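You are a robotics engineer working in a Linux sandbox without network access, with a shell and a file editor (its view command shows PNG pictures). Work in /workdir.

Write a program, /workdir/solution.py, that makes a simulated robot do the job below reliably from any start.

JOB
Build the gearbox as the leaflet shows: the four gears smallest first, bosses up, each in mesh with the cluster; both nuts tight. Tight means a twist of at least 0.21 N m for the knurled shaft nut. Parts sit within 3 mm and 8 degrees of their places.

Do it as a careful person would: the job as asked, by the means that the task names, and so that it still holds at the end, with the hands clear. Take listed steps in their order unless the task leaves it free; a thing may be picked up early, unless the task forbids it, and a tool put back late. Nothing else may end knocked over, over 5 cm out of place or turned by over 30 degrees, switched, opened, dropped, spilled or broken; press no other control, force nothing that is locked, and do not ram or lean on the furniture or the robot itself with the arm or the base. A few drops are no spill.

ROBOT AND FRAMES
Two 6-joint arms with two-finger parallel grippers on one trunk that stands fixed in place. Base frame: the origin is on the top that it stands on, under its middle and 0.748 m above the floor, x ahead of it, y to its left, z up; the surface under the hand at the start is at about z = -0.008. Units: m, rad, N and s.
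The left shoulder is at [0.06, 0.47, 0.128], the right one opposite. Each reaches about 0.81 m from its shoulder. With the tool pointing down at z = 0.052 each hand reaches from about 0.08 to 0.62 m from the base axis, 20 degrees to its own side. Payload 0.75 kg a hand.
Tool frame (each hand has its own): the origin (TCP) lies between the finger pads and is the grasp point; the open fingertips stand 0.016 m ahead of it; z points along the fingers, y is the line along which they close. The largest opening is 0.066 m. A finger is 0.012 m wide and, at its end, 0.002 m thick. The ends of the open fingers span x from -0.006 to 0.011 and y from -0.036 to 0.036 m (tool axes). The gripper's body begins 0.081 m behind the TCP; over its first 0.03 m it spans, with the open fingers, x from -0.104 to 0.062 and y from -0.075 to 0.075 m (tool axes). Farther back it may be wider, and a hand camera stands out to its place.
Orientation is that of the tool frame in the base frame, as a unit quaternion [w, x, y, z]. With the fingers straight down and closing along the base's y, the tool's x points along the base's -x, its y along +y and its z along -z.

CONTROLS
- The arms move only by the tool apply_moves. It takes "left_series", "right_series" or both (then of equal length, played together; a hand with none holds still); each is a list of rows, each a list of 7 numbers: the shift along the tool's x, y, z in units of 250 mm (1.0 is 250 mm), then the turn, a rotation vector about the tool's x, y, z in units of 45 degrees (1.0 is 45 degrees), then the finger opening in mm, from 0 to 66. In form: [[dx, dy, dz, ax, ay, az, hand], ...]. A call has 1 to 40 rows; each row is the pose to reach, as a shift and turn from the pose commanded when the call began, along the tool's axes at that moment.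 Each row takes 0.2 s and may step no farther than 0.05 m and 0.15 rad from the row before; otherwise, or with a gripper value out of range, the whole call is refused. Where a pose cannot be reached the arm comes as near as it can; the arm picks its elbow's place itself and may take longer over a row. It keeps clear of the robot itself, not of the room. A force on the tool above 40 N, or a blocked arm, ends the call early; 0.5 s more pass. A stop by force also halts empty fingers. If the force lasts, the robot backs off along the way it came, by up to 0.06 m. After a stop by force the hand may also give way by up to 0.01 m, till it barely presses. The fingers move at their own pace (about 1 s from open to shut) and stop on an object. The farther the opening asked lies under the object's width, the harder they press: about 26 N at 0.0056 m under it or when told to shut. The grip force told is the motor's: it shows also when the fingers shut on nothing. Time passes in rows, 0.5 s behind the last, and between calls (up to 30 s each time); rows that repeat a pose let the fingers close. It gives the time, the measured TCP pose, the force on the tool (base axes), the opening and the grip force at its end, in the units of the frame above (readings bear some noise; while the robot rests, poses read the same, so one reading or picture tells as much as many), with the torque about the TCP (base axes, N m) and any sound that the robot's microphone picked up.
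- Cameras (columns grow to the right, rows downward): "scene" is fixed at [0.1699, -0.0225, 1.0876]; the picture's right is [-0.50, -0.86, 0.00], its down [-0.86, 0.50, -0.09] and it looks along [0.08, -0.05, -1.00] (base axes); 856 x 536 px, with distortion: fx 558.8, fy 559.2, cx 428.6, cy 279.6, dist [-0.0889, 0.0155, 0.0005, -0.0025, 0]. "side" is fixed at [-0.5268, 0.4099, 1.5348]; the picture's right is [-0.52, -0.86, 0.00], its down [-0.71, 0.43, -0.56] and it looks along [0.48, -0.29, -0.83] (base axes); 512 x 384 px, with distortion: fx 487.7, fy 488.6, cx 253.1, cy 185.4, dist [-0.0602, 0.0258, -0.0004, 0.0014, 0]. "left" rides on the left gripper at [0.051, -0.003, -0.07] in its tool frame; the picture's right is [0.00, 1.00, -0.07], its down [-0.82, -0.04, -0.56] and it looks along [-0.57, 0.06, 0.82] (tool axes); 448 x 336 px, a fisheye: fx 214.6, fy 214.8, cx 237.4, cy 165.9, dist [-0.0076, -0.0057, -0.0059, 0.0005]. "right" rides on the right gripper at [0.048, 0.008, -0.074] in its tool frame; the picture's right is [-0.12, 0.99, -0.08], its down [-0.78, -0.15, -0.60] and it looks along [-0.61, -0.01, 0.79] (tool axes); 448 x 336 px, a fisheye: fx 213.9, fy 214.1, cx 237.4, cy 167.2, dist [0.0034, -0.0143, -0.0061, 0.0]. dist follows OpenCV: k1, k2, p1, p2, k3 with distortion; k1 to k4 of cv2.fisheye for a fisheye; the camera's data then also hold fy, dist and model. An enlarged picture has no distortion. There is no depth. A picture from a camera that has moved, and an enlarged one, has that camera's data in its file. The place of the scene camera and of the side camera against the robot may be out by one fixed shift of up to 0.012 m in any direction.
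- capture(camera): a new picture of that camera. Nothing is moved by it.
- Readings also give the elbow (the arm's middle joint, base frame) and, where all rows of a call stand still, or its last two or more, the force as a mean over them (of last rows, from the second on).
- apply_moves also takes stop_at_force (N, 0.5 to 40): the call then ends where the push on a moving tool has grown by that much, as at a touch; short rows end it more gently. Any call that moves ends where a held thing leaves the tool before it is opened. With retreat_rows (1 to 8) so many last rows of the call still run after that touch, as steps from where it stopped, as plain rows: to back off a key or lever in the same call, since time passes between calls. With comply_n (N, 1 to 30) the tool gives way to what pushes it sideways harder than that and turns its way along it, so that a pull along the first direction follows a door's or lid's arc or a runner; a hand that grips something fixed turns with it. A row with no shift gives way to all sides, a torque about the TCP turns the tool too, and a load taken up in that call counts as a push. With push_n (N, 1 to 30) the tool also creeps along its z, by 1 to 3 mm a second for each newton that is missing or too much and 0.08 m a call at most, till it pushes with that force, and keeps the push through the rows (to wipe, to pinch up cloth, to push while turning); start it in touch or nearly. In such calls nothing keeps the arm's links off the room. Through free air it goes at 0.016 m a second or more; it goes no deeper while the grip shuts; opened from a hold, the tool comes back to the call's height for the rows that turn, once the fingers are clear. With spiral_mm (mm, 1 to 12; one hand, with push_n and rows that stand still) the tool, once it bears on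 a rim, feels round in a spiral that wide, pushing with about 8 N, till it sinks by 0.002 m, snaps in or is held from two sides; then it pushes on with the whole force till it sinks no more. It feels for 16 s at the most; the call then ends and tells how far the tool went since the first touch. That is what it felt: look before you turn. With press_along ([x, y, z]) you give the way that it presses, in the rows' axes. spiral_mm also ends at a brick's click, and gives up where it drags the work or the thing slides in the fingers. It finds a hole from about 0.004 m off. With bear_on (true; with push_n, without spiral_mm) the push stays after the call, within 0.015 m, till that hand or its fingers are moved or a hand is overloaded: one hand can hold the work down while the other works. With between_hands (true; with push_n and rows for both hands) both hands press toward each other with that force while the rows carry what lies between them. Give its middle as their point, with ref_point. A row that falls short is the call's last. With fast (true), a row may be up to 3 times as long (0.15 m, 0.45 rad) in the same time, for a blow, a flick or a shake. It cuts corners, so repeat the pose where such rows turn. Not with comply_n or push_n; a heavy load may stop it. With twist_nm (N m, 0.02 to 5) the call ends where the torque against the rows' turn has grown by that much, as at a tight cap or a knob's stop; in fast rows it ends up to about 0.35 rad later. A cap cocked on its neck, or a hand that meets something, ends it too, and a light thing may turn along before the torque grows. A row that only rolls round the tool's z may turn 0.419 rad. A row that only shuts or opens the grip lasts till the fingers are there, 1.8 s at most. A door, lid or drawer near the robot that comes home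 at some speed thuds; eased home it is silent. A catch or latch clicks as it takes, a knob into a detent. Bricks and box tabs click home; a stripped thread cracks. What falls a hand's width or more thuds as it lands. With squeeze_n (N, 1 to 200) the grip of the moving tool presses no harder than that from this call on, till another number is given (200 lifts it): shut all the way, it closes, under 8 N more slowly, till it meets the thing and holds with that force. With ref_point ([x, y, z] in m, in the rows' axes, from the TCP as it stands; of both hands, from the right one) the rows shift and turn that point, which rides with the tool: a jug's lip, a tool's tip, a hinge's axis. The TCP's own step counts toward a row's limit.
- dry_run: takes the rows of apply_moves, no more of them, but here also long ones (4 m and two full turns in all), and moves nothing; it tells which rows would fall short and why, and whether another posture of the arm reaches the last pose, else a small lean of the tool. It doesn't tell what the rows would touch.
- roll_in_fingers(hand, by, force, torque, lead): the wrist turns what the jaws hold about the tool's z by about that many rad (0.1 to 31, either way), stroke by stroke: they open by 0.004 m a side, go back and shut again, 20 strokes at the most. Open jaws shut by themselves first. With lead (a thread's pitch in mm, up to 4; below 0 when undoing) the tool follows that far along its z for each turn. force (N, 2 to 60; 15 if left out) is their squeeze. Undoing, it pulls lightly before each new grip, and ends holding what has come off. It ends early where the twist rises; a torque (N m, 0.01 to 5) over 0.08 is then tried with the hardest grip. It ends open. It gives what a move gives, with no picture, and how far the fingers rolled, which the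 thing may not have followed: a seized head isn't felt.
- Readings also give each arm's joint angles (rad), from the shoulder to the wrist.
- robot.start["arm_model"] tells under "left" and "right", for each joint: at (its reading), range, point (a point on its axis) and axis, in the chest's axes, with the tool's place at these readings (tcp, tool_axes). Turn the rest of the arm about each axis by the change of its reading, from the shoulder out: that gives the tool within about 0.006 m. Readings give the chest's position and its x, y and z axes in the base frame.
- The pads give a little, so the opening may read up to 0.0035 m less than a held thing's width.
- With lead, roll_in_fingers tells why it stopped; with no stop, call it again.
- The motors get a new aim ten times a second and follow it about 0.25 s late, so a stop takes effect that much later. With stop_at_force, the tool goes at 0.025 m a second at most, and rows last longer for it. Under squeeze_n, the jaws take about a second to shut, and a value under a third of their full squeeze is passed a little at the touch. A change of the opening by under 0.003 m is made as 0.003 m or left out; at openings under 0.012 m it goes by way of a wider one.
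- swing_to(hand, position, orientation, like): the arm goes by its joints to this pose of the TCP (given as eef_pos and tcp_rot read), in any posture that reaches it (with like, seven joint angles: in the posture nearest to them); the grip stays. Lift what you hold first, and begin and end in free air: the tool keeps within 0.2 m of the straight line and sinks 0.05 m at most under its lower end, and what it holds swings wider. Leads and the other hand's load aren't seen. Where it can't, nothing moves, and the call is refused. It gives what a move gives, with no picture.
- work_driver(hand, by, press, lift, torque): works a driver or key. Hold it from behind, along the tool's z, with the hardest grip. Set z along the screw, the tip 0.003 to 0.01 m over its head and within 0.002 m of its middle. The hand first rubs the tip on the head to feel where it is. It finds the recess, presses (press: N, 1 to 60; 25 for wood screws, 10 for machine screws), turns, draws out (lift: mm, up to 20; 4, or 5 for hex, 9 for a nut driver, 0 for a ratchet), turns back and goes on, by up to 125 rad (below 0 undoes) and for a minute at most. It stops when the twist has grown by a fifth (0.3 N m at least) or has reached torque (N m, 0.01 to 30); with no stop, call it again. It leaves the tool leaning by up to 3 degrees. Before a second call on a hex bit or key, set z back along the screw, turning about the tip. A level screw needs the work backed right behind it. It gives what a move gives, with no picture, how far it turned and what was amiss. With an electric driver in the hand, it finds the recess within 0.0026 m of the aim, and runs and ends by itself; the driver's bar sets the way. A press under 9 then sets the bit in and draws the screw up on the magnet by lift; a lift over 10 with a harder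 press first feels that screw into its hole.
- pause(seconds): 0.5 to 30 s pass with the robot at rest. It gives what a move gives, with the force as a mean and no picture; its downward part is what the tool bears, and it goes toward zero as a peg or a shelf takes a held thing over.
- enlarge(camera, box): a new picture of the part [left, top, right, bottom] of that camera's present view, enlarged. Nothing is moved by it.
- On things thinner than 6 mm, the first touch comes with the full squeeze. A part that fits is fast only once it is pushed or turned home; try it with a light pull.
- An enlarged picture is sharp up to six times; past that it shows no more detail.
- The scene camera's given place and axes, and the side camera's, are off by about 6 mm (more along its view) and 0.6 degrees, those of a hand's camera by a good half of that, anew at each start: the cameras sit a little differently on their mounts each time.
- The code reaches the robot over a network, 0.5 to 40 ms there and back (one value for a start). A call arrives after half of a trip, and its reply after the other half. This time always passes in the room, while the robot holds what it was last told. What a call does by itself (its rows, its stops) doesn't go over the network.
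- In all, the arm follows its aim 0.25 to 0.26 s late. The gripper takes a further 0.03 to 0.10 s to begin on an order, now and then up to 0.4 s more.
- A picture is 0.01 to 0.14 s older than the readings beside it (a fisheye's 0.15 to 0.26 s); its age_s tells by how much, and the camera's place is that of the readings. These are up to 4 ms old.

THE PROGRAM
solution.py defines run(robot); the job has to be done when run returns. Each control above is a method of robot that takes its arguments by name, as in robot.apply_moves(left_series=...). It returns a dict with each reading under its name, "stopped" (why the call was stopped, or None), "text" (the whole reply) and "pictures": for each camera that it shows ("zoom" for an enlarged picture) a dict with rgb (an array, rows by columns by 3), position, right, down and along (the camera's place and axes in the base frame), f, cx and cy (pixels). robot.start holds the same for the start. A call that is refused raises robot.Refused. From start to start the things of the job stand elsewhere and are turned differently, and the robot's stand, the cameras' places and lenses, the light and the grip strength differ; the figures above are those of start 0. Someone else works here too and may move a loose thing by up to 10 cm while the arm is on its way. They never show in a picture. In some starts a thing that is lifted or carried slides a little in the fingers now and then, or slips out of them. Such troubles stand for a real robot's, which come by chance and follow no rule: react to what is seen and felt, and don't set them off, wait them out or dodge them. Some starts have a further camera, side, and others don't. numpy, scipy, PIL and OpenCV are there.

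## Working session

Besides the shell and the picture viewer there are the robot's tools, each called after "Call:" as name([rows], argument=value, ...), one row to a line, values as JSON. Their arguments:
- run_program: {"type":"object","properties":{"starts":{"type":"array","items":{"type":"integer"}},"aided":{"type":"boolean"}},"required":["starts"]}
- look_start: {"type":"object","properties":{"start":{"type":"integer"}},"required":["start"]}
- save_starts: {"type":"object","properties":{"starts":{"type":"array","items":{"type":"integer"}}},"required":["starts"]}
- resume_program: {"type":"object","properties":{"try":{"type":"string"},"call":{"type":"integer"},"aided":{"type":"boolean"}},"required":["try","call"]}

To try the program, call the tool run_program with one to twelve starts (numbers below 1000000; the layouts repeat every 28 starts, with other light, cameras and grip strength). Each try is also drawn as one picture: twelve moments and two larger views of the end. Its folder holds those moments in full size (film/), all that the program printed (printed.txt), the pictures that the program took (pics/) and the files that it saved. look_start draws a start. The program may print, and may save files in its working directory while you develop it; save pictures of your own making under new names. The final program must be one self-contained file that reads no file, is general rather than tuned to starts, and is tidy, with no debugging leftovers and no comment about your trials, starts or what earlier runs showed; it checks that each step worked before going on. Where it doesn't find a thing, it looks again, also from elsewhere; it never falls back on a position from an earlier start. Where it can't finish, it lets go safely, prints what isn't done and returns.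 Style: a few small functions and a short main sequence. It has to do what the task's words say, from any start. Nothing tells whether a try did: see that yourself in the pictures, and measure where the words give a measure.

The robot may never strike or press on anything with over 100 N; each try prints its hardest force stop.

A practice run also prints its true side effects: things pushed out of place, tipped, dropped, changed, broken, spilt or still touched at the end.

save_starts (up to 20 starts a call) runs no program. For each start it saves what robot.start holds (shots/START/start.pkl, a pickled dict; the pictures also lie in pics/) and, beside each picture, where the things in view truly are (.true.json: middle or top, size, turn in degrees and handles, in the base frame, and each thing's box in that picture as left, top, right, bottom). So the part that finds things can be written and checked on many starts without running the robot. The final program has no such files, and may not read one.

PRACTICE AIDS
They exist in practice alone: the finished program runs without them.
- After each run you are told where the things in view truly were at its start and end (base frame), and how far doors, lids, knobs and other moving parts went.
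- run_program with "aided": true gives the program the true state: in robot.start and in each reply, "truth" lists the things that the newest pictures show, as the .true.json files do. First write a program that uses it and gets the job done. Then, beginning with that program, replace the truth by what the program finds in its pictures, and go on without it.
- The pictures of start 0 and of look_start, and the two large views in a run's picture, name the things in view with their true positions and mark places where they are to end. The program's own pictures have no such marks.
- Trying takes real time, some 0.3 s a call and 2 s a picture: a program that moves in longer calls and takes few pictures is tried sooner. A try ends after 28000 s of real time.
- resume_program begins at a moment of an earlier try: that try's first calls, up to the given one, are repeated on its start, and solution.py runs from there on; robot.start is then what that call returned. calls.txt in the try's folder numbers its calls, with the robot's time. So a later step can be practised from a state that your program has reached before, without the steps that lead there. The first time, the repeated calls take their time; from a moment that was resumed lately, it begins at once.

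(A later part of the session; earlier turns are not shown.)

```bash
cd /workdir/dev && cat p3_sight.py
```

```text
# ---------------------------------------------------------------- shapes, and how they are found in pictures

def loop(z, radius, straight=(0, 0), middle=(0, 0)):
    """The short edges, as pairs of points, that make up a level circle or a box with rounded corners."""
    angles = (np.arange(97) + 0.5) * np.pi / 48
    way = np.c_[np.cos(angles), np.sin(angles)]
    corners = np.c_[way * radius + np.sign(way) * straight + middle, np.full(97, z)]
    length = np.r_[0, np.cumsum(norm(np.diff(corners, axis=0), axis=1))]
    marks = np.linspace(0, length[-1], int(length[-1] / 2) + 40)
    points = np.transpose([np.interp(marks, length, column) for column in corners.T])
    return np.stack([points[:-1], points[1:]], 1)


def flanks(z, count, radius):
    """The edges of a ring of teeth where they cross the pitch circle."""
    angles = (np.arange(2 * count) + 0.5) * np.pi / count
    way = np.c_[np.cos(angles), np.sin(angles), 0 * angles]
    return np.stack([way * (radius - 0.5), way * (radius + 0.5)], 1) + UP * z


@dataclass(eq=False)
class Shape:
    """A kind of thing, in millimetres at the kit's nominal size, about the middle of its underside."""
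    loops: list
    radius: float
    height: float
    width: float = 0       # where the fingers hold it
    tips: float = 0        # and how high their tips then are
    teeth: tuple = ()      # height, count, pitch radius
    feet: tuple = ()       # lower edges of its walls, running with the outside on their right
    round: bool = True
    drums: tuple = ()      # for a part that can fall over: bottom, top, bore and radius of each step
    slant: float = 0       # by how much it has fallen over

    @property
    def small(self):
        """Small parts are plain rings, which can be taken for each other or for a gear's boss."""
        return self.radius < 19

    def standing(self):
        return self

    def seen_from(self, view, pose, unit):
        """The shape with those of its lower edges that face the camera."""
        eye = apply(inv(pose), view.pose[:3, 3]) / unit
        facing = [foot[np.cross(eye - foot[:, 0], foot[:, 1] - foot[:, 0])[:, 2] > 0] for foot in self.feet]
        return replace(self, loops=self.loops + facing, feet=())

    def plain(self):
        """The shape for slanting views, in which a gear's boss is a surer mark than its teeth."""
        return replace(self, teeth=(), radius=20) if self.loops is BOSS else self

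    def edges(self, unit):
        return np.concatenate(self.loops + ([flanks(*self.teeth)] if self.teeth else [])) * unit


class Fallen(Shape):
    """A part that has fallen over towards +x, about the place of its support that lies under its grip."""

    def __init__(self, upright, slant):
        self.rims = np.concatenate([loop(z, radius) for drum in upright.drums for z in drum[:2] for radius in drum[2:]])
        fall = frame(turn=(0, slant, 0)) @ frame(-UP * (upright.tips + 5))
        points = apply(fall, self.rims[:, 0])
        low, high = points.min(0), points.max(0)
        self.upright, self.fall, self.middle = upright, raised(fall, -low[2]), (low + high) * [0.5, 0, 0]
        super().__init__([], abs(points[:, :2]).max(), high[2] - low[2], upright.width, min(-low[2] - 5, 7),
                         round=slant == np.pi, slant=slant)

    def standing(self):
        return self.upright

    def seen_from(self, view, pose, unit):
        """Its outline, cast along the line of sight on the level of its middle."""
        eye = apply(inv(pose), view.pose[:3, 3]) / unit
        sight = eye - self.middle - UP * self.height / 2
        towards, drums = sight @ self.fall[:3, :3] / norm(sight), self.upright.drums
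        side = level_way(heading(towards) + np.pi / 2)
        walls = [side * flank + np.outer([z, z + 1], UP) for bottom, top, _, radius in drums
                 for flank in (-radius, radius) for z in np.arange(bottom, top - 0.9)]
        edges = np.concatenate([self.rims, walls])
        along, rays = edges[:, 1] - edges[:, 0], edges[:, :1] + np.outer(np.arange(1, self.upright.height), towards)
        hidden, off_axis = abs(along @ towards) > 0.8 * norm(along, axis=1), norm(rays[..., :2], axis=2)
        for bottom, top, _, radius in drums:
            hidden |= ((bottom < rays[..., 2]) & (rays[..., 2] < top) & (off_axis < radius - 0.1)).any(1)
        outline = meet_level(eye, apply(self.fall, edges[~hidden]) - eye, self.height / 2)
        return Shape([outline.round(3)], self.radius, self.height, round=self.round)


def ring(bore, radius, height, tips, *feet, drums=()):
    return Shape([loop(height, bore), loop(height, radius)], radius, height, 2 * radius, tips, feet=feet, drums=drums)


def gear(count):
    return Shape(BOSS, count + 2, 18, 38.4, 10, (8.5, count, count))


BOSS_RING, NUT_HUB = 13.1, 10
BOSS = [loop(17.7, 9.95), loop(18.2, BOSS_RING), loop(18.2, 16.85), loop(17.7, 18.8)]
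WASHER = ring(6.1, 14, 3, -6, loop(0.3, 14), loop(0.3, 6.1)[:, ::-1])
SHIM = ring(10.3, 18, 3, -6, loop(0.3, 18), loop(0.3, 10.3)[:, ::-1])
COLLAR = ring(9.85, 13.5, 14, 2, loop(0.6, 13.5), drums=[(0, 14, 9.85, 13.5)])
NUT = ring(5.3, 13.8, 14, 2, loop(2.5, 13.8), drums=[(0, 2.5, 5.3, NUT_HUB), (2.5, 14, 5.3, 13.8)])
CLUSTER = Shape([loop(86, 5.9), loop(86, 8.2)], 44, 86, 18.3, 77, (7.3, 55, 42.6),
                drums=[(0, 7.3, 5.9, 43), (72, 86, 5.9, 8.75)])
BRIDGE = Shape([loop(12, 1, (47, 15)), loop(12, 5.9, middle=(30, 0)), loop(12, 5.9, middle=(-30, 0))],
               51, 12, 32, 2, feet=(loop(0, 1, (47, 15)),), round=False)
THIN, THICK, THREAD_TOP, STUD_TOP = 30, -30, 132, 136.7
STUDS = [loop(STUD_TOP, 4.05, middle=(shaft, 0)) for shaft in (THIN, THICK)]
SHAFTS = Shape(STUDS + [loop(108.5, 9.5, middle=(THICK, 0)), loop(111.5, 7.6, middle=(THICK, 0))], 40, STUD_TOP)
PLATE = Shape([loop(10, 1, (118.5, 68), (-2.2, 0)), loop(21, 30.5, (53, 24), (-2, 0))], 141, 22, round=False)
BOLTS = [loop(11.9, 8.4, middle=bolt) for bolt in product((-108.4, 104.5), (-56.25, 56.25))]
LANDMARKS = np.concatenate(PLATE.loops[:1] + BOLTS + STUDS)


def edge_field(colour):
    """Each cell's edge direction as a complex number with the angle doubled, so that light and dark may swap."""
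    smooth = blur(colour, 0.7)
    slope = (cv2.Sobel(smooth, -1, 0, 1) + 1j * cv2.Sobel(smooth, -1, 1, 0)) / 8
    strength = np.sqrt((abs(slope) ** 2).mean(2)) + 1e-6
    return (slope ** 2).mean(2) / (strength * (strength + 0.04))


def correlate(field, cells, weights):
    """For each cell of a field, the weighted mean of the field at the given offsets from it."""
    half = int(abs(cells).max()) + 2
    kernel = np.zeros((2 * half + 1,) * 2, np.float32)
    for corner in product((0, 1), repeat=2):
        near = np.floor(cells).astype(int) + corner
        np.add.at(kernel, tuple((near + half).T), weights * np.prod(1 - abs(near - cells), 1) / len(cells))
    return cv2.filter2D(field.astype(np.float32), -1, kernel, borderType=cv2.BORDER_CONSTANT)


@dataclass
class Sighting:
    score: float
    pose: np.ndarray
    eye: np.ndarray
    shape: Shape


def best_of(sightings):
    return max(sightings, key=lambda sighting: sighting.score)


class Search:
    """How well a shape would fit a view at each place near the origin of a plane, standing on that plane."""

    def __init__(self, view, shape, unit, plane, reach, pitch, yaws=(0,)):
        self.view, self.shape, self.unit, self.plane, self.pitch = view, shape, unit, plane, pitch
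        half = np.ceil((np.ones(2) * reach + shape.radius * unit) / pitch + 2) * pitch
        self.places = level_grid(-half, half, 0, pitch)
        self.score, self.yaw = self.match_loops(shape.loops or shape.seen_from(view, plane, unit).loops, yaws)
        if shape.teeth:
            wave = self.match_teeth(*shape.teeth)
            self.score, self.yaw = 0.5 * self.score + 0.8 * abs(wave), np.angle(wave) / shape.teeth[1]
        self.score[(abs(self.places[..., :2]) > reach).any(-1)] = 0

    def level(self, z):
        return self.view.flatten(apply(self.plane, self.places + UP * z * self.unit))

    def match_loops(self, loops, yaws):
        edges, levels = np.concatenate(loops), []
        for z in np.unique(edges[:, 0, 2]):
            colour, seen = self.level(z)
            levels.append((edge_field(colour) * seen, edges[edges[:, 0, 2] == z] @ [1, 1j, 0]))
        best, best_yaw = -1, 0
        for yaw in yaws:
            score = 0
            for field, ends in levels:
                ends = ends * np.exp(1j * yaw) * self.unit / self.pitch
                middles, normals = ends.mean(1), -np.exp(2j * np.angle(ends[:, 1] - ends[:, 0])) * len(ends) / len(edges)
                cells = np.c_[middles.real, middles.imag]
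                score = score + correlate(field.real, cells, normals.real) + correlate(field.imag, cells, normals.imag)
            best, best_yaw = np.maximum(score, best), np.where(score > best, yaw, best_yaw)
        return best, best_yaw

    def match_teeth(self, z, count, radius):
        colour, seen = self.level(z)
        grey = colour.mean(2)
        stripes = np.tanh((grey - blur(grey, 2 * MM / self.pitch)) / 0.08) * seen
        angles = np.arange(12 * count) * np.pi / (6 * count)
        cells = np.c_[np.cos(angles), np.sin(angles)] * radius * self.unit / self.pitch
        return correlate(stripes, cells, np.cos(count * angles)) + 1j * correlate(stripes, cells, np.sin(count * angles))

    def apart(self, pose, height):
        """For each place, how far the shape's top would be seen from the top of a thing of that pose and height."""
        eye, top = apply(inv(self.plane), [self.view.pose[:3, 3], apply(pose, UP * height * self.unit)])
        return norm((self.places - meet_level(eye, top - eye, self.shape.height * self.unit))[..., :2], axis=-1)

    def best(self, weight=1.0):
        score = self.score * weight
        cell = np.unravel_index(score.argmax(), score.shape)
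        pose = self.plane @ frame(self.places[cell], UP * self.yaw[cell])
        return Sighting(score[cell], pose, self.view.pose[:3, 3], self.shape)


def search_together(views, *arguments):
    """A search in which several views have to agree."""
    searches = [Search(view, *arguments) for view in views]
    searches[0].score = np.mean([search.score for search in searches], axis=0)
    return searches[0]


def ring_shows(view, unit, pose, radius, reach):
    """How clearly a circle shows about a place within reach of a pose's origin."""
    return Search(view, Shape([loop(0, radius)], radius + 1, 0), unit, pose, reach, reach / 4).best().score


def hub_shows(view, unit, pose):
    """Whether a nut has the hub of its underside on top; a reflection on its face would show beside the hub too."""
    rim, face = (ring_shows(view, unit, raised(pose, 13.5 * unit), radius, 1.1 * MM) for radius in (NUT_HUB, 7.8))
    log('  hub', f'{rim:.2f} {face:.2f}')  #D
    return rim - face > 0.18


def trace(view, edges, reach):
    """Looks across each edge for its image. Returns the pixels found, and normals as long as each find is sure."""
    ends = view.project(edges)
    middles, along = ends.mean(1), ends[:, 1] - ends[:, 0]
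    normals = along[:, ::-1] * [1, -1] / norm(along, axis=1, keepdims=True)
    offsets = np.arange(-2 * reach, 2 * reach + 0.1, 0.2)
    profiles = sample(blur(view.colour, 0.6), middles[:, None] + normals[:, None] * offsets[:, None])
    slope = norm(np.gradient(cv2.GaussianBlur(profiles, (15, 1), 2.5), 0.2, axis=1), axis=2)
    peak = np.pad((slope[:, 1:-1] > slope[:, :-2]) & (slope[:, 1:-1] >= slope[:, 2:]), ((0, 0), (1, 1)))
    sureness = peak * slope / (slope + 12) * np.exp(-0.5 * (offsets / reach) ** 2) * (view.margin(middles) > 2)[:, None]
    return middles + normals * offsets[sureness.argmax(1), None], normals * sureness.max(1)[:, None]


def fit_edges(views, edges, guess, spread, start=None):
    """Fits a thing's edges to views. spread: how far its pose, in its own axes, and its size may be off the guess."""
    def placed(x, points):
        return apply(guess @ twist(x), points * (1 + x[6]))

    def errors(x):
        points = placed(x, edges.mean(1))
        return np.concatenate([((view.project(points) - pixels) * normals).sum(1)
                               for view, (pixels, normals) in zip(views, traces)])[:, None] / 0.5

    x = np.r_[untwist(inv(guess) @ (guess if start is None else start)), 0]
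    for reach in (4, 3, 2, 1.5, 1.5):
        traces = [trace(view, placed(x, edges), reach) for view in views]
        x = robust_fit(errors, np.array(spread) + 1e-6, (reach, reach * 0.7), x)
    return guess @ twist(x), 1 + x[6]
```

```bash
cd /workdir/dev && cat p4_plan.py
```

```text
# ---------------------------------------------------------------- the kit, and where its parts are

@dataclass(eq=False)
class Part:
    name: str
    shape: Shape
    shaft: float           # its place along the plate,
    seat: float            # the height of its seat
    holder: float = 0      # and of the holder it comes on, in nominal millimetres
    pose: np.ndarray = None
    lost_at: np.ndarray = None
    grip: object = None    # the grip that it was last held with
    tried: tuple = ()      # grips that did not get it up
    threaded: bool = False
    tight: bool = False

    def lose(self):
        self.pose, self.lost_at, self.threaded = None, self.pose, False


PLATE_MIDDLE, PLATE_HALF = (-2, 0, 0), (120, 69, 14)


def leaflet_order():
    return [Part('bronze washer', WASHER, THIN, 22, 35), Part('spacer collar', COLLAR, THICK, 22),
            Part('gear cluster', CLUSTER, THIN, 25), Part('smallest gear', gear(37), THICK, 36),
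            Part('small gear', gear(41), THICK, 54), Part('large gear', gear(45), THICK, 72),
            Part('largest gear', gear(48), THICK, 90), Part('black shim', SHIM, THICK, 108, 35),
            Part('bridge', BRIDGE, 0, 111), Part('first nut', NUT, THICK, 123), Part('second nut', NUT, THIN, 123)]


def distances(mask, cell):
    """Signed distance from the marked cells of a map."""
    outside, inside = (cv2.distanceTransform(np.uint8(side), cv2.DIST_L2, 5) for side in (~mask, mask))
    return (outside - inside) * cell


def beside(points, bodies):
    """The level distance from each point to each body."""
    return norm(points[..., None, :2] - bodies[:, :2], axis=-1) - bodies[:, 2]


class Kit:
    """The base plate, the parts and what else is on the bench. unit is the length of a nominal millimetre."""
    CELL = 3

    def __init__(self, bench):
        self.bench, self.parts, self.unit = bench, leaflet_order(), MM
        self.plate, self.holder, self.first_colour = None, None, bench.colour

    def on_shaft(self, shaft, height):
        return self.plate @ frame(np.array([shaft, 0, height]) * self.unit)

    def search_bench(self, view, shape, unit, height, pitch):
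        low, high = np.array(self.bench.LOW), np.array(self.bench.HIGH)
        plane = frame([*(low + high) / 2, self.bench.z + height * unit])
        yaws = [0] if shape.round else np.arange(0, np.pi, 2 * pitch / (shape.radius * MM))
        return Search(view, shape, unit, plane, (high - low) / 2 - 0.07, pitch, yaws)

    def spot_plate(self):
        finds = [(self.search_bench(self.bench.view, PLATE, unit, 0, 4 * MM).best(), unit)
                 for unit in np.arange(0.91, 1.05, 0.03) * MM]
        sighting, unit = max(finds, key=lambda find: find[0].score)
        self.plate, growth = fit_edges([self.bench.view], LANDMARKS * unit, sighting.pose,
                                       [3 * MM, 3 * MM, 0, 0, 0, 2 * DEG, 0.02])
        self.unit = unit * growth
        log('plate', sighting.score, self.plate[:3, 3] * 1e3, heading(self.plate[:3, 0]) / DEG, self.unit)  #D

    def measure_plate(self, views):
        """Finds out which shaft is the thick one, the kit's size and the exact place of the plate."""
        ways_round = self.plate, self.plate @ frame((-4.4 * self.unit, 0, 0), UP * np.pi)
        finds = [(search_together(views, SHAFTS, unit, plate, 8 * MM, 0.6 * MM).best(), unit)
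                 for plate, unit in product(ways_round, self.unit * np.arange(0.94, 1.05, 0.006))]
        sighting, unit = max(finds, key=lambda find: find[0].score)
        if sighting.score < 0.15:
            raise Setback('the shafts are not to be seen')
        self.plate, growth = fit_edges(views, LANDMARKS * unit, sighting.pose, [MM, MM, 0.1 * MM, 0, 0, DEG, 0.005])
        self.unit = unit * growth
        log('shafts', np.round(np.reshape([f[0].score for f in finds], (2, -1)).max(1) * 100), f'{unit * 1e3:.3f} {self.unit * 1e3:.3f}', self.plate[:3, 3] * 1e3, gap(sighting.pose, self.plate) * 1e3)  #D

    def spot(self, part, views, heights, decoys=()):
        """The best match for a part in some views: not on a decoy or a sure part, and best near where it was lost."""
        finds = []
        taken = [(other.pose, other.shape, 0.8 * (other.shape.small and not other.threaded))
                 for other in self.parts if other.pose is not None]
        taken += [(self.on_shaft(THICK, 95), COLLAR, 0)] + [(decoy, part.shape, 0) for decoy in decoys]
        for view, height in product(views, heights):
            search, weight = self.search_bench(view, part.shape, self.unit, height, MM), 1 - height / 1000
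            for pose, shape, doubt in taken:
                apart = search.apart(pose, shape.height)
                weight = weight * np.select([apart < 10 * MM, apart < shape.radius * self.unit], [0.8 * doubt, 0.8], 1)
            if part.lost_at is not None:
                weight = weight * np.where(search.apart(part.lost_at, 0) < 0.13, 1, 0.7)
            elif height == part.holder > 0:
                weight = weight * np.where(self.holder is None or search.apart(self.holder, 3) < 60 * MM, 1.4, 0.9)
            finds.append(search.best(weight))
        return best_of(finds)

    def spot_parts(self):
        """Looks for all the parts in the scene picture, the big and unmistakable ones first."""
        for part in sorted(self.parts, key=lambda part: -round(part.shape.radius)):
            sighting = self.spot(part, [self.bench.view], {0, part.holder})
            part.pose = sighting.pose if sighting.score > 0.52 else None
            if part.holder and self.holder is None:
                self.holder = part.pose
            log('spot', part.name, f'{sighting.score:.2f}', sighting.pose[:3, 3] * 1e3)  #D

    def claim(self, part):
        """Any other loose part that was thought to lie where this one does has to be looked for again."""
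        for other in self.parts:
            loose = other is not part and other.pose is not None and not other.threaded
            if loose and norm(gap(other.pose, part.pose)[:2]) < 15 * MM:
                other.pose = None

    def map_clutter(self):
        """Maps how far each place is from what is neither bare wood nor a part, and from big things like the leaflet.

        Bare wood is a stretch without steps in colour, seams aside, in which the hand cameras have matched the grain.
        """
        cell, every = self.CELL * MM, np.s_[::self.CELL, ::self.CELL]
        seamless = cv2.morphologyEx(blur(self.bench.colour, 0.7), cv2.MORPH_CLOSE, np.ones((7, 7)))
        steps = cv2.morphologyEx(seamless, cv2.MORPH_GRADIENT, np.ones((5, 5))).max(2) > 0.16
        count, stretches = cv2.connectedComponents(np.uint8(distances((steps | ~self.bench.seen)[every], cell) > 7 * MM))
        matched = np.bincount(self.read_map(stretches, self.bench.wood), minlength=count)
        bare = (matched > 10 + 0.003 * np.bincount(stretches.ravel()))[stretches] & (stretches > 0)
        self.spots, self.steps = self.bench.grid[every], steps[every]
        clutter = (distances(~bare, cell) < -13 * MM) & (beside(self.spots, self.bodies(self.parts)).min(-1) > 3 * MM)
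        self.to_clutter = distances(clutter, cell) - 4 * MM
        cores = (self.to_clutter < -60 * MM) & (norm(self.spots - self.plate[:3, 3], axis=2) > 0.13)
        self.to_tall = np.maximum(distances(cores, cell) - 85 * MM, self.to_clutter)

    def newcomers(self, part):
        """Places near where a part was lost at which something unknown has turned up since the first picture."""
        change = blur(self.bench.colour - self.first_colour, 1)[::self.CELL, ::self.CELL]
        changed = norm(change - np.median(change, (0, 1)), axis=2) > 0.2
        unknown = self.steps & (beside(self.spots, self.bodies(self.parts)).min(-1) > 12 * MM)
        novelty = blur(np.float32(changed & unknown & (abs(self.spots[..., 1]) < 0.55)), part.shape.radius / 5)
        novelty /= 1 + norm(self.spots - part.lost_at[:3, 3], axis=2) / 0.4
        for _ in range(3):
            place = self.spots[np.unravel_index(novelty.argmax(), novelty.shape)]
            log('  newcomer', f'{novelty.max():.2f}', place * 1e3)  #D
            if novelty.max() > 0.2:
                yield place
            novelty *= norm(self.spots - place, axis=2) > 2 * part.shape.radius * MM

    def bodies(self, parts):
        """Rows of x, y, radius and top for the shafts and some parts; a toothed one is a wheel and a hub."""
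        posts = [(self.on_shaft(shaft, 0), 8, STUD_TOP) for shaft in (THIN, THICK)]
        for pose, shape in ((part.pose, part.shape) for part in parts if part.pose is not None):
            posts += [(pose, 25 if shape.teeth else shape.radius, shape.height)]
            posts += [(pose, shape.radius, height) for height in shape.teeth[:1]]
        return np.array([(*pose[:2, 3], radius * self.unit, pose[2, 3] + height * self.unit)
                         for pose, radius, height in posts])

    def around(self, part):
        return self.bodies(other for other in self.parts if other is not part)

    def built_before(self, part):
        earlier = self.parts[:self.parts.index(part)]
        return self.bodies(replace(other, pose=self.on_shaft(other.shaft, other.seat)) for other in earlier)

    def read_map(self, values, points):
        cells = np.round((points[..., :2] - self.bench.LOW) / (self.CELL * MM)).astype(int)
        return values[tuple(np.moveaxis(np.clip(cells, 0, np.array(values.shape) - 1), -1, 0))]

    def to_plate(self, points):
        return (abs(apply(inv(self.plate), points) / self.unit - PLATE_MIDDLE) - PLATE_HALF).max(-1).min() * self.unit

    def crowding(self, points, bodies):
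        """A cost for points of the hand that come near known bodies, low clutter or tall things."""
        known = min(np.maximum(beside(points, bodies), points[:, None, 2] - bodies[:, 3]).min(), to_trunk(points))
        plate, height = self.to_plate(points), points[:, 2] - self.bench.z
        low = np.clip(6 * MM - np.maximum(self.read_map(self.to_clutter, points), height - 55 * MM), 0, 12 * MM).mean()
        tall = (self.read_map(self.to_tall, points) + 0.2 * height).min()
        return (3 * max(0, 15 * MM - known) + 4 * max(0, 8 * MM - plate) + 4 * low + max(0, 15 * MM - tall) / 2) / MM


# ---------------------------------------------------------------- choosing an arm and a grip

LEANS = [(tilt * DEG, 0) for tilt in range(-30, 31, 10)]
SKEWED_LEANS = [(tilt * DEG, skew * DEG) for tilt, skew in product((-30, 0, 30), (-40, -25, 25, 40))]
STEEPEST = -35 * DEG, 40 * DEG
HOVER = 45 * MM
RELAY_COST = 25


@dataclass
class Grip:
    """How an arm holds a part: the angles of pointing_down, the skew of the pads to flat sides, and the awkwardness."""
    arm: Arm
    tilt: float
    skew: float
    yaw: float = 0.0
    cost: float = np.inf

    def tool(self, kit, shape, pose):
        """A nut is held on the axis of the wrist, anything else in the middle of the pads or at their lower corner."""
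        yaw = self.yaw if shape.round else self.yaw + wrap(heading(pose[:3, 0]) + self.skew - self.yaw, np.pi)
        across = 0.7 * MM if shape is NUT else np.interp(self.tilt / DEG, (-20, 0, 20), (0.5, 2.5, 5.5)) * MM
        standing = frame(pose[:3, 3], np.cross(UP, pose[:3, 2]))
        return standing @ pointing_down(UP * shape.tips * kit.unit, yaw, self.tilt) @ frame((-across, 0, -FINGERTIP))

    def righting(self, shape, pose):
        """By how much the tilt can be changed to turn a fallen part upright."""
        forward = np.sign(np.cos(self.yaw - heading(pose[:3, 0])))
        return np.clip(self.tilt + forward * shape.slant, *STEEPEST) - self.tilt

    def opening(self, kit, shape):
        return WIDE_OPEN if self.skew else shape.width * kit.unit + 14 * MM


def easiest(grips):
    return sorted((grip for grip in grips if grip.cost < np.inf), key=lambda grip: grip.cost)


def best_grip(kit, hold, part, pose, rise, bodies):
    """A hold, turned to the yaw at which it best takes a part at a pose and can also raise it from there."""
    arm, grips = hold.arm, []
    bearing = heading(pose[:3, 3] - arm.shoulder)
    aligned = heading(pose[:3, 0]) + hold.skew
    yaws = bearing + np.arange(-135, 136, 15) * DEG if part.shape.round else (aligned, aligned + np.pi)
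    hand = hand_points(hold.opening(kit, part.shape))
    for grip in (replace(hold, yaw=yaw) for yaw in yaws):
        tool, roll = grip.tool(kit, part.shape, pose), abs(wrap(grip.yaw - bearing))
        stretch = max(arm.stretch(tool), arm.stretch(raised(tool, rise)))
        if stretch < 0.985 and roll < 155 * DEG and 0.25 < arm.wrist_bend(tool) < 2.1:
            strain = 20 * abs(grip.tilt) + 100 * abs(grip.skew) + 2 * roll
            strain += np.interp(stretch, (0.92, 0.955, 0.985), (0, 5, 28))
            strain += 200 * max(0, min(part.shape.slant - 30 * DEG, 75 * DEG) - abs(grip.righting(part.shape, pose)))
            failures = sum(old.arm is arm and abs(wrap(old.yaw - grip.yaw)) < 25 * DEG for old in part.tried)
            grip.cost = kit.crowding(apply(tool, hand), bodies) + strain + 8 * failures * (pose is part.pose)
            grips.append(grip)
    for (margin, risk), grip in product(((13 * MM, 0), (3 * MM, 40)), easiest(grips)):
        if arm.clears_itself(grip.tool(kit, part.shape, pose), margin):
            return replace(grip, cost=grip.cost + risk)
    return replace(hold, cost=np.inf)


def holds_of(arms, shape):
    more = SKEWED_LEANS if shape is BRIDGE else [(tilt, 0) for tilt in STEEPEST if shape.slant]
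    return [Grip(arm, *lean) for arm, lean in product(arms, LEANS + more)]


def bench_grip(kit, hold, part, pose, obstacles=Kit.around):
    return best_grip(kit, hold, part, pose, HOVER + 10 * MM, obstacles(kit, part))


def easiest_take(kit, arms, part, obstacles):
    grips = (bench_grip(kit, hold, part, part.pose, obstacles) for hold in holds_of(arms, part.shape))
    return min(grips, key=lambda grip: grip.cost)


def lowest_hold(part):
    """How far down its shaft a part can be carried before the stud meets the palm, in nominal millimetres."""
    return max(part.seat, STUD_TOP - 89 - part.shape.tips)


def shaft_grip(kit, hold, part):
    if hold.skew or hold.tilt < 0 or hold.tilt and part.shape is NUT:
        return replace(hold, cost=np.inf)
    other_shafts = kit.bodies([])[[part.shaft != THIN, part.shaft != THICK]]
    rise = (STUD_TOP + 15 - lowest_hold(part)) * kit.unit
    return best_grip(kit, hold, part, kit.on_shaft(part.shaft, lowest_hold(part)), rise, other_shafts)


def free_spots(kit, part, arm):
    """Bare places on the bench that have room for a part, and how much room."""
    spots = kit.spots[::7, ::7].reshape(-1, 3)
    room = np.minimum(kit.read_map(kit.to_clutter, spots), beside(spots, kit.around(part)).min(1))
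    room -= part.shape.radius * kit.unit
    usable = (room > 5 * MM) & (abs(spots[:, 0] - 0.27) < 0.2) & (norm(spots[:, :2], axis=1) > NEAR_TRUNK + 10 * MM)
    usable &= norm((abs(spots) - abs(arm.shoulder))[:, :2], axis=1) > NEAR_FOOT + 10 * MM
    return spots[usable], room[usable]


def relays(kit, part, takes, mounts):
    """Plans in which a part is set down and gripped anew, by the same hand or by the other."""
    spots, room = free_spots(kit, part, takes[0].arm)
    tightness = np.maximum(0, 25 - room / MM)
    reach = np.max([norm(spots - grips[0].arm.shoulder, axis=1) for grips in (takes, mounts)], axis=0)
    for index in np.argsort(np.maximum(reach, 0.45) + 4 * MM * tightness)[:25]:
        spot = frame(spots[index], UP * heading(kit.plate[:3, 0]))
        onward = min(bench_grip(kit, mount, part, spot).cost + mount.cost for mount in mounts)
        for take in takes[:5]:
            leave = bench_grip(kit, take, part, spot)
            yield take.cost + leave.cost + tightness[index] + RELAY_COST + onward, take, leave, spot


def plan(kit, arms, part):
    """The grip to take a part with, the grip to deliver it with, and a spot if it has to be set down on the way."""
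    holds = holds_of(arms, part.shape)
    takes = [bench_grip(kit, hold, part, part.pose) for hold in holds]
    mounts = [shaft_grip(kit, hold, part) for hold in holds]
    plans = [(take.cost + mount.cost, take, mount, None) for take, mount in zip(takes, mounts)]
    if easiest(takes) and easiest(mounts) and min(entry[0] for entry in plans) > RELAY_COST:
        plans += relays(kit, part, easiest(takes), easiest(mounts))
    cost, take, deliver, spot = min(plans, key=lambda entry: entry[0])
    log('plan', part.name, f'{cost:.0f} ({take.cost:.0f} {deliver.cost:.0f})', take.arm.side, np.array([take.tilt, take.skew, take.yaw, deliver.yaw]) / DEG, None if spot is None else spot[:2, 3] * 1e3)  #D
    if cost == np.inf:
        raise Setback('it is out of reach')
    return take, deliver, spot


def way_aside(kit, part):
    """The grip, the part and a near, free spot at which a held part can be set down."""
    arm = part.grip.arm
    spots, room = free_spots(kit, part, arm)
    way = norm(spots - arm.pose[:3, 3], axis=1) + norm(spots - arm.shoulder, axis=1)
    poses = [frame(spot, UP * yaw_of(arm.pose)) for spot in spots[np.argsort(way - 4 * np.minimum(room, 25 * MM))[:25]]]
    return min(((bench_grip(kit, part.grip, part, pose), part, pose) for pose in poses), key=lambda way: way[0].cost)
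```

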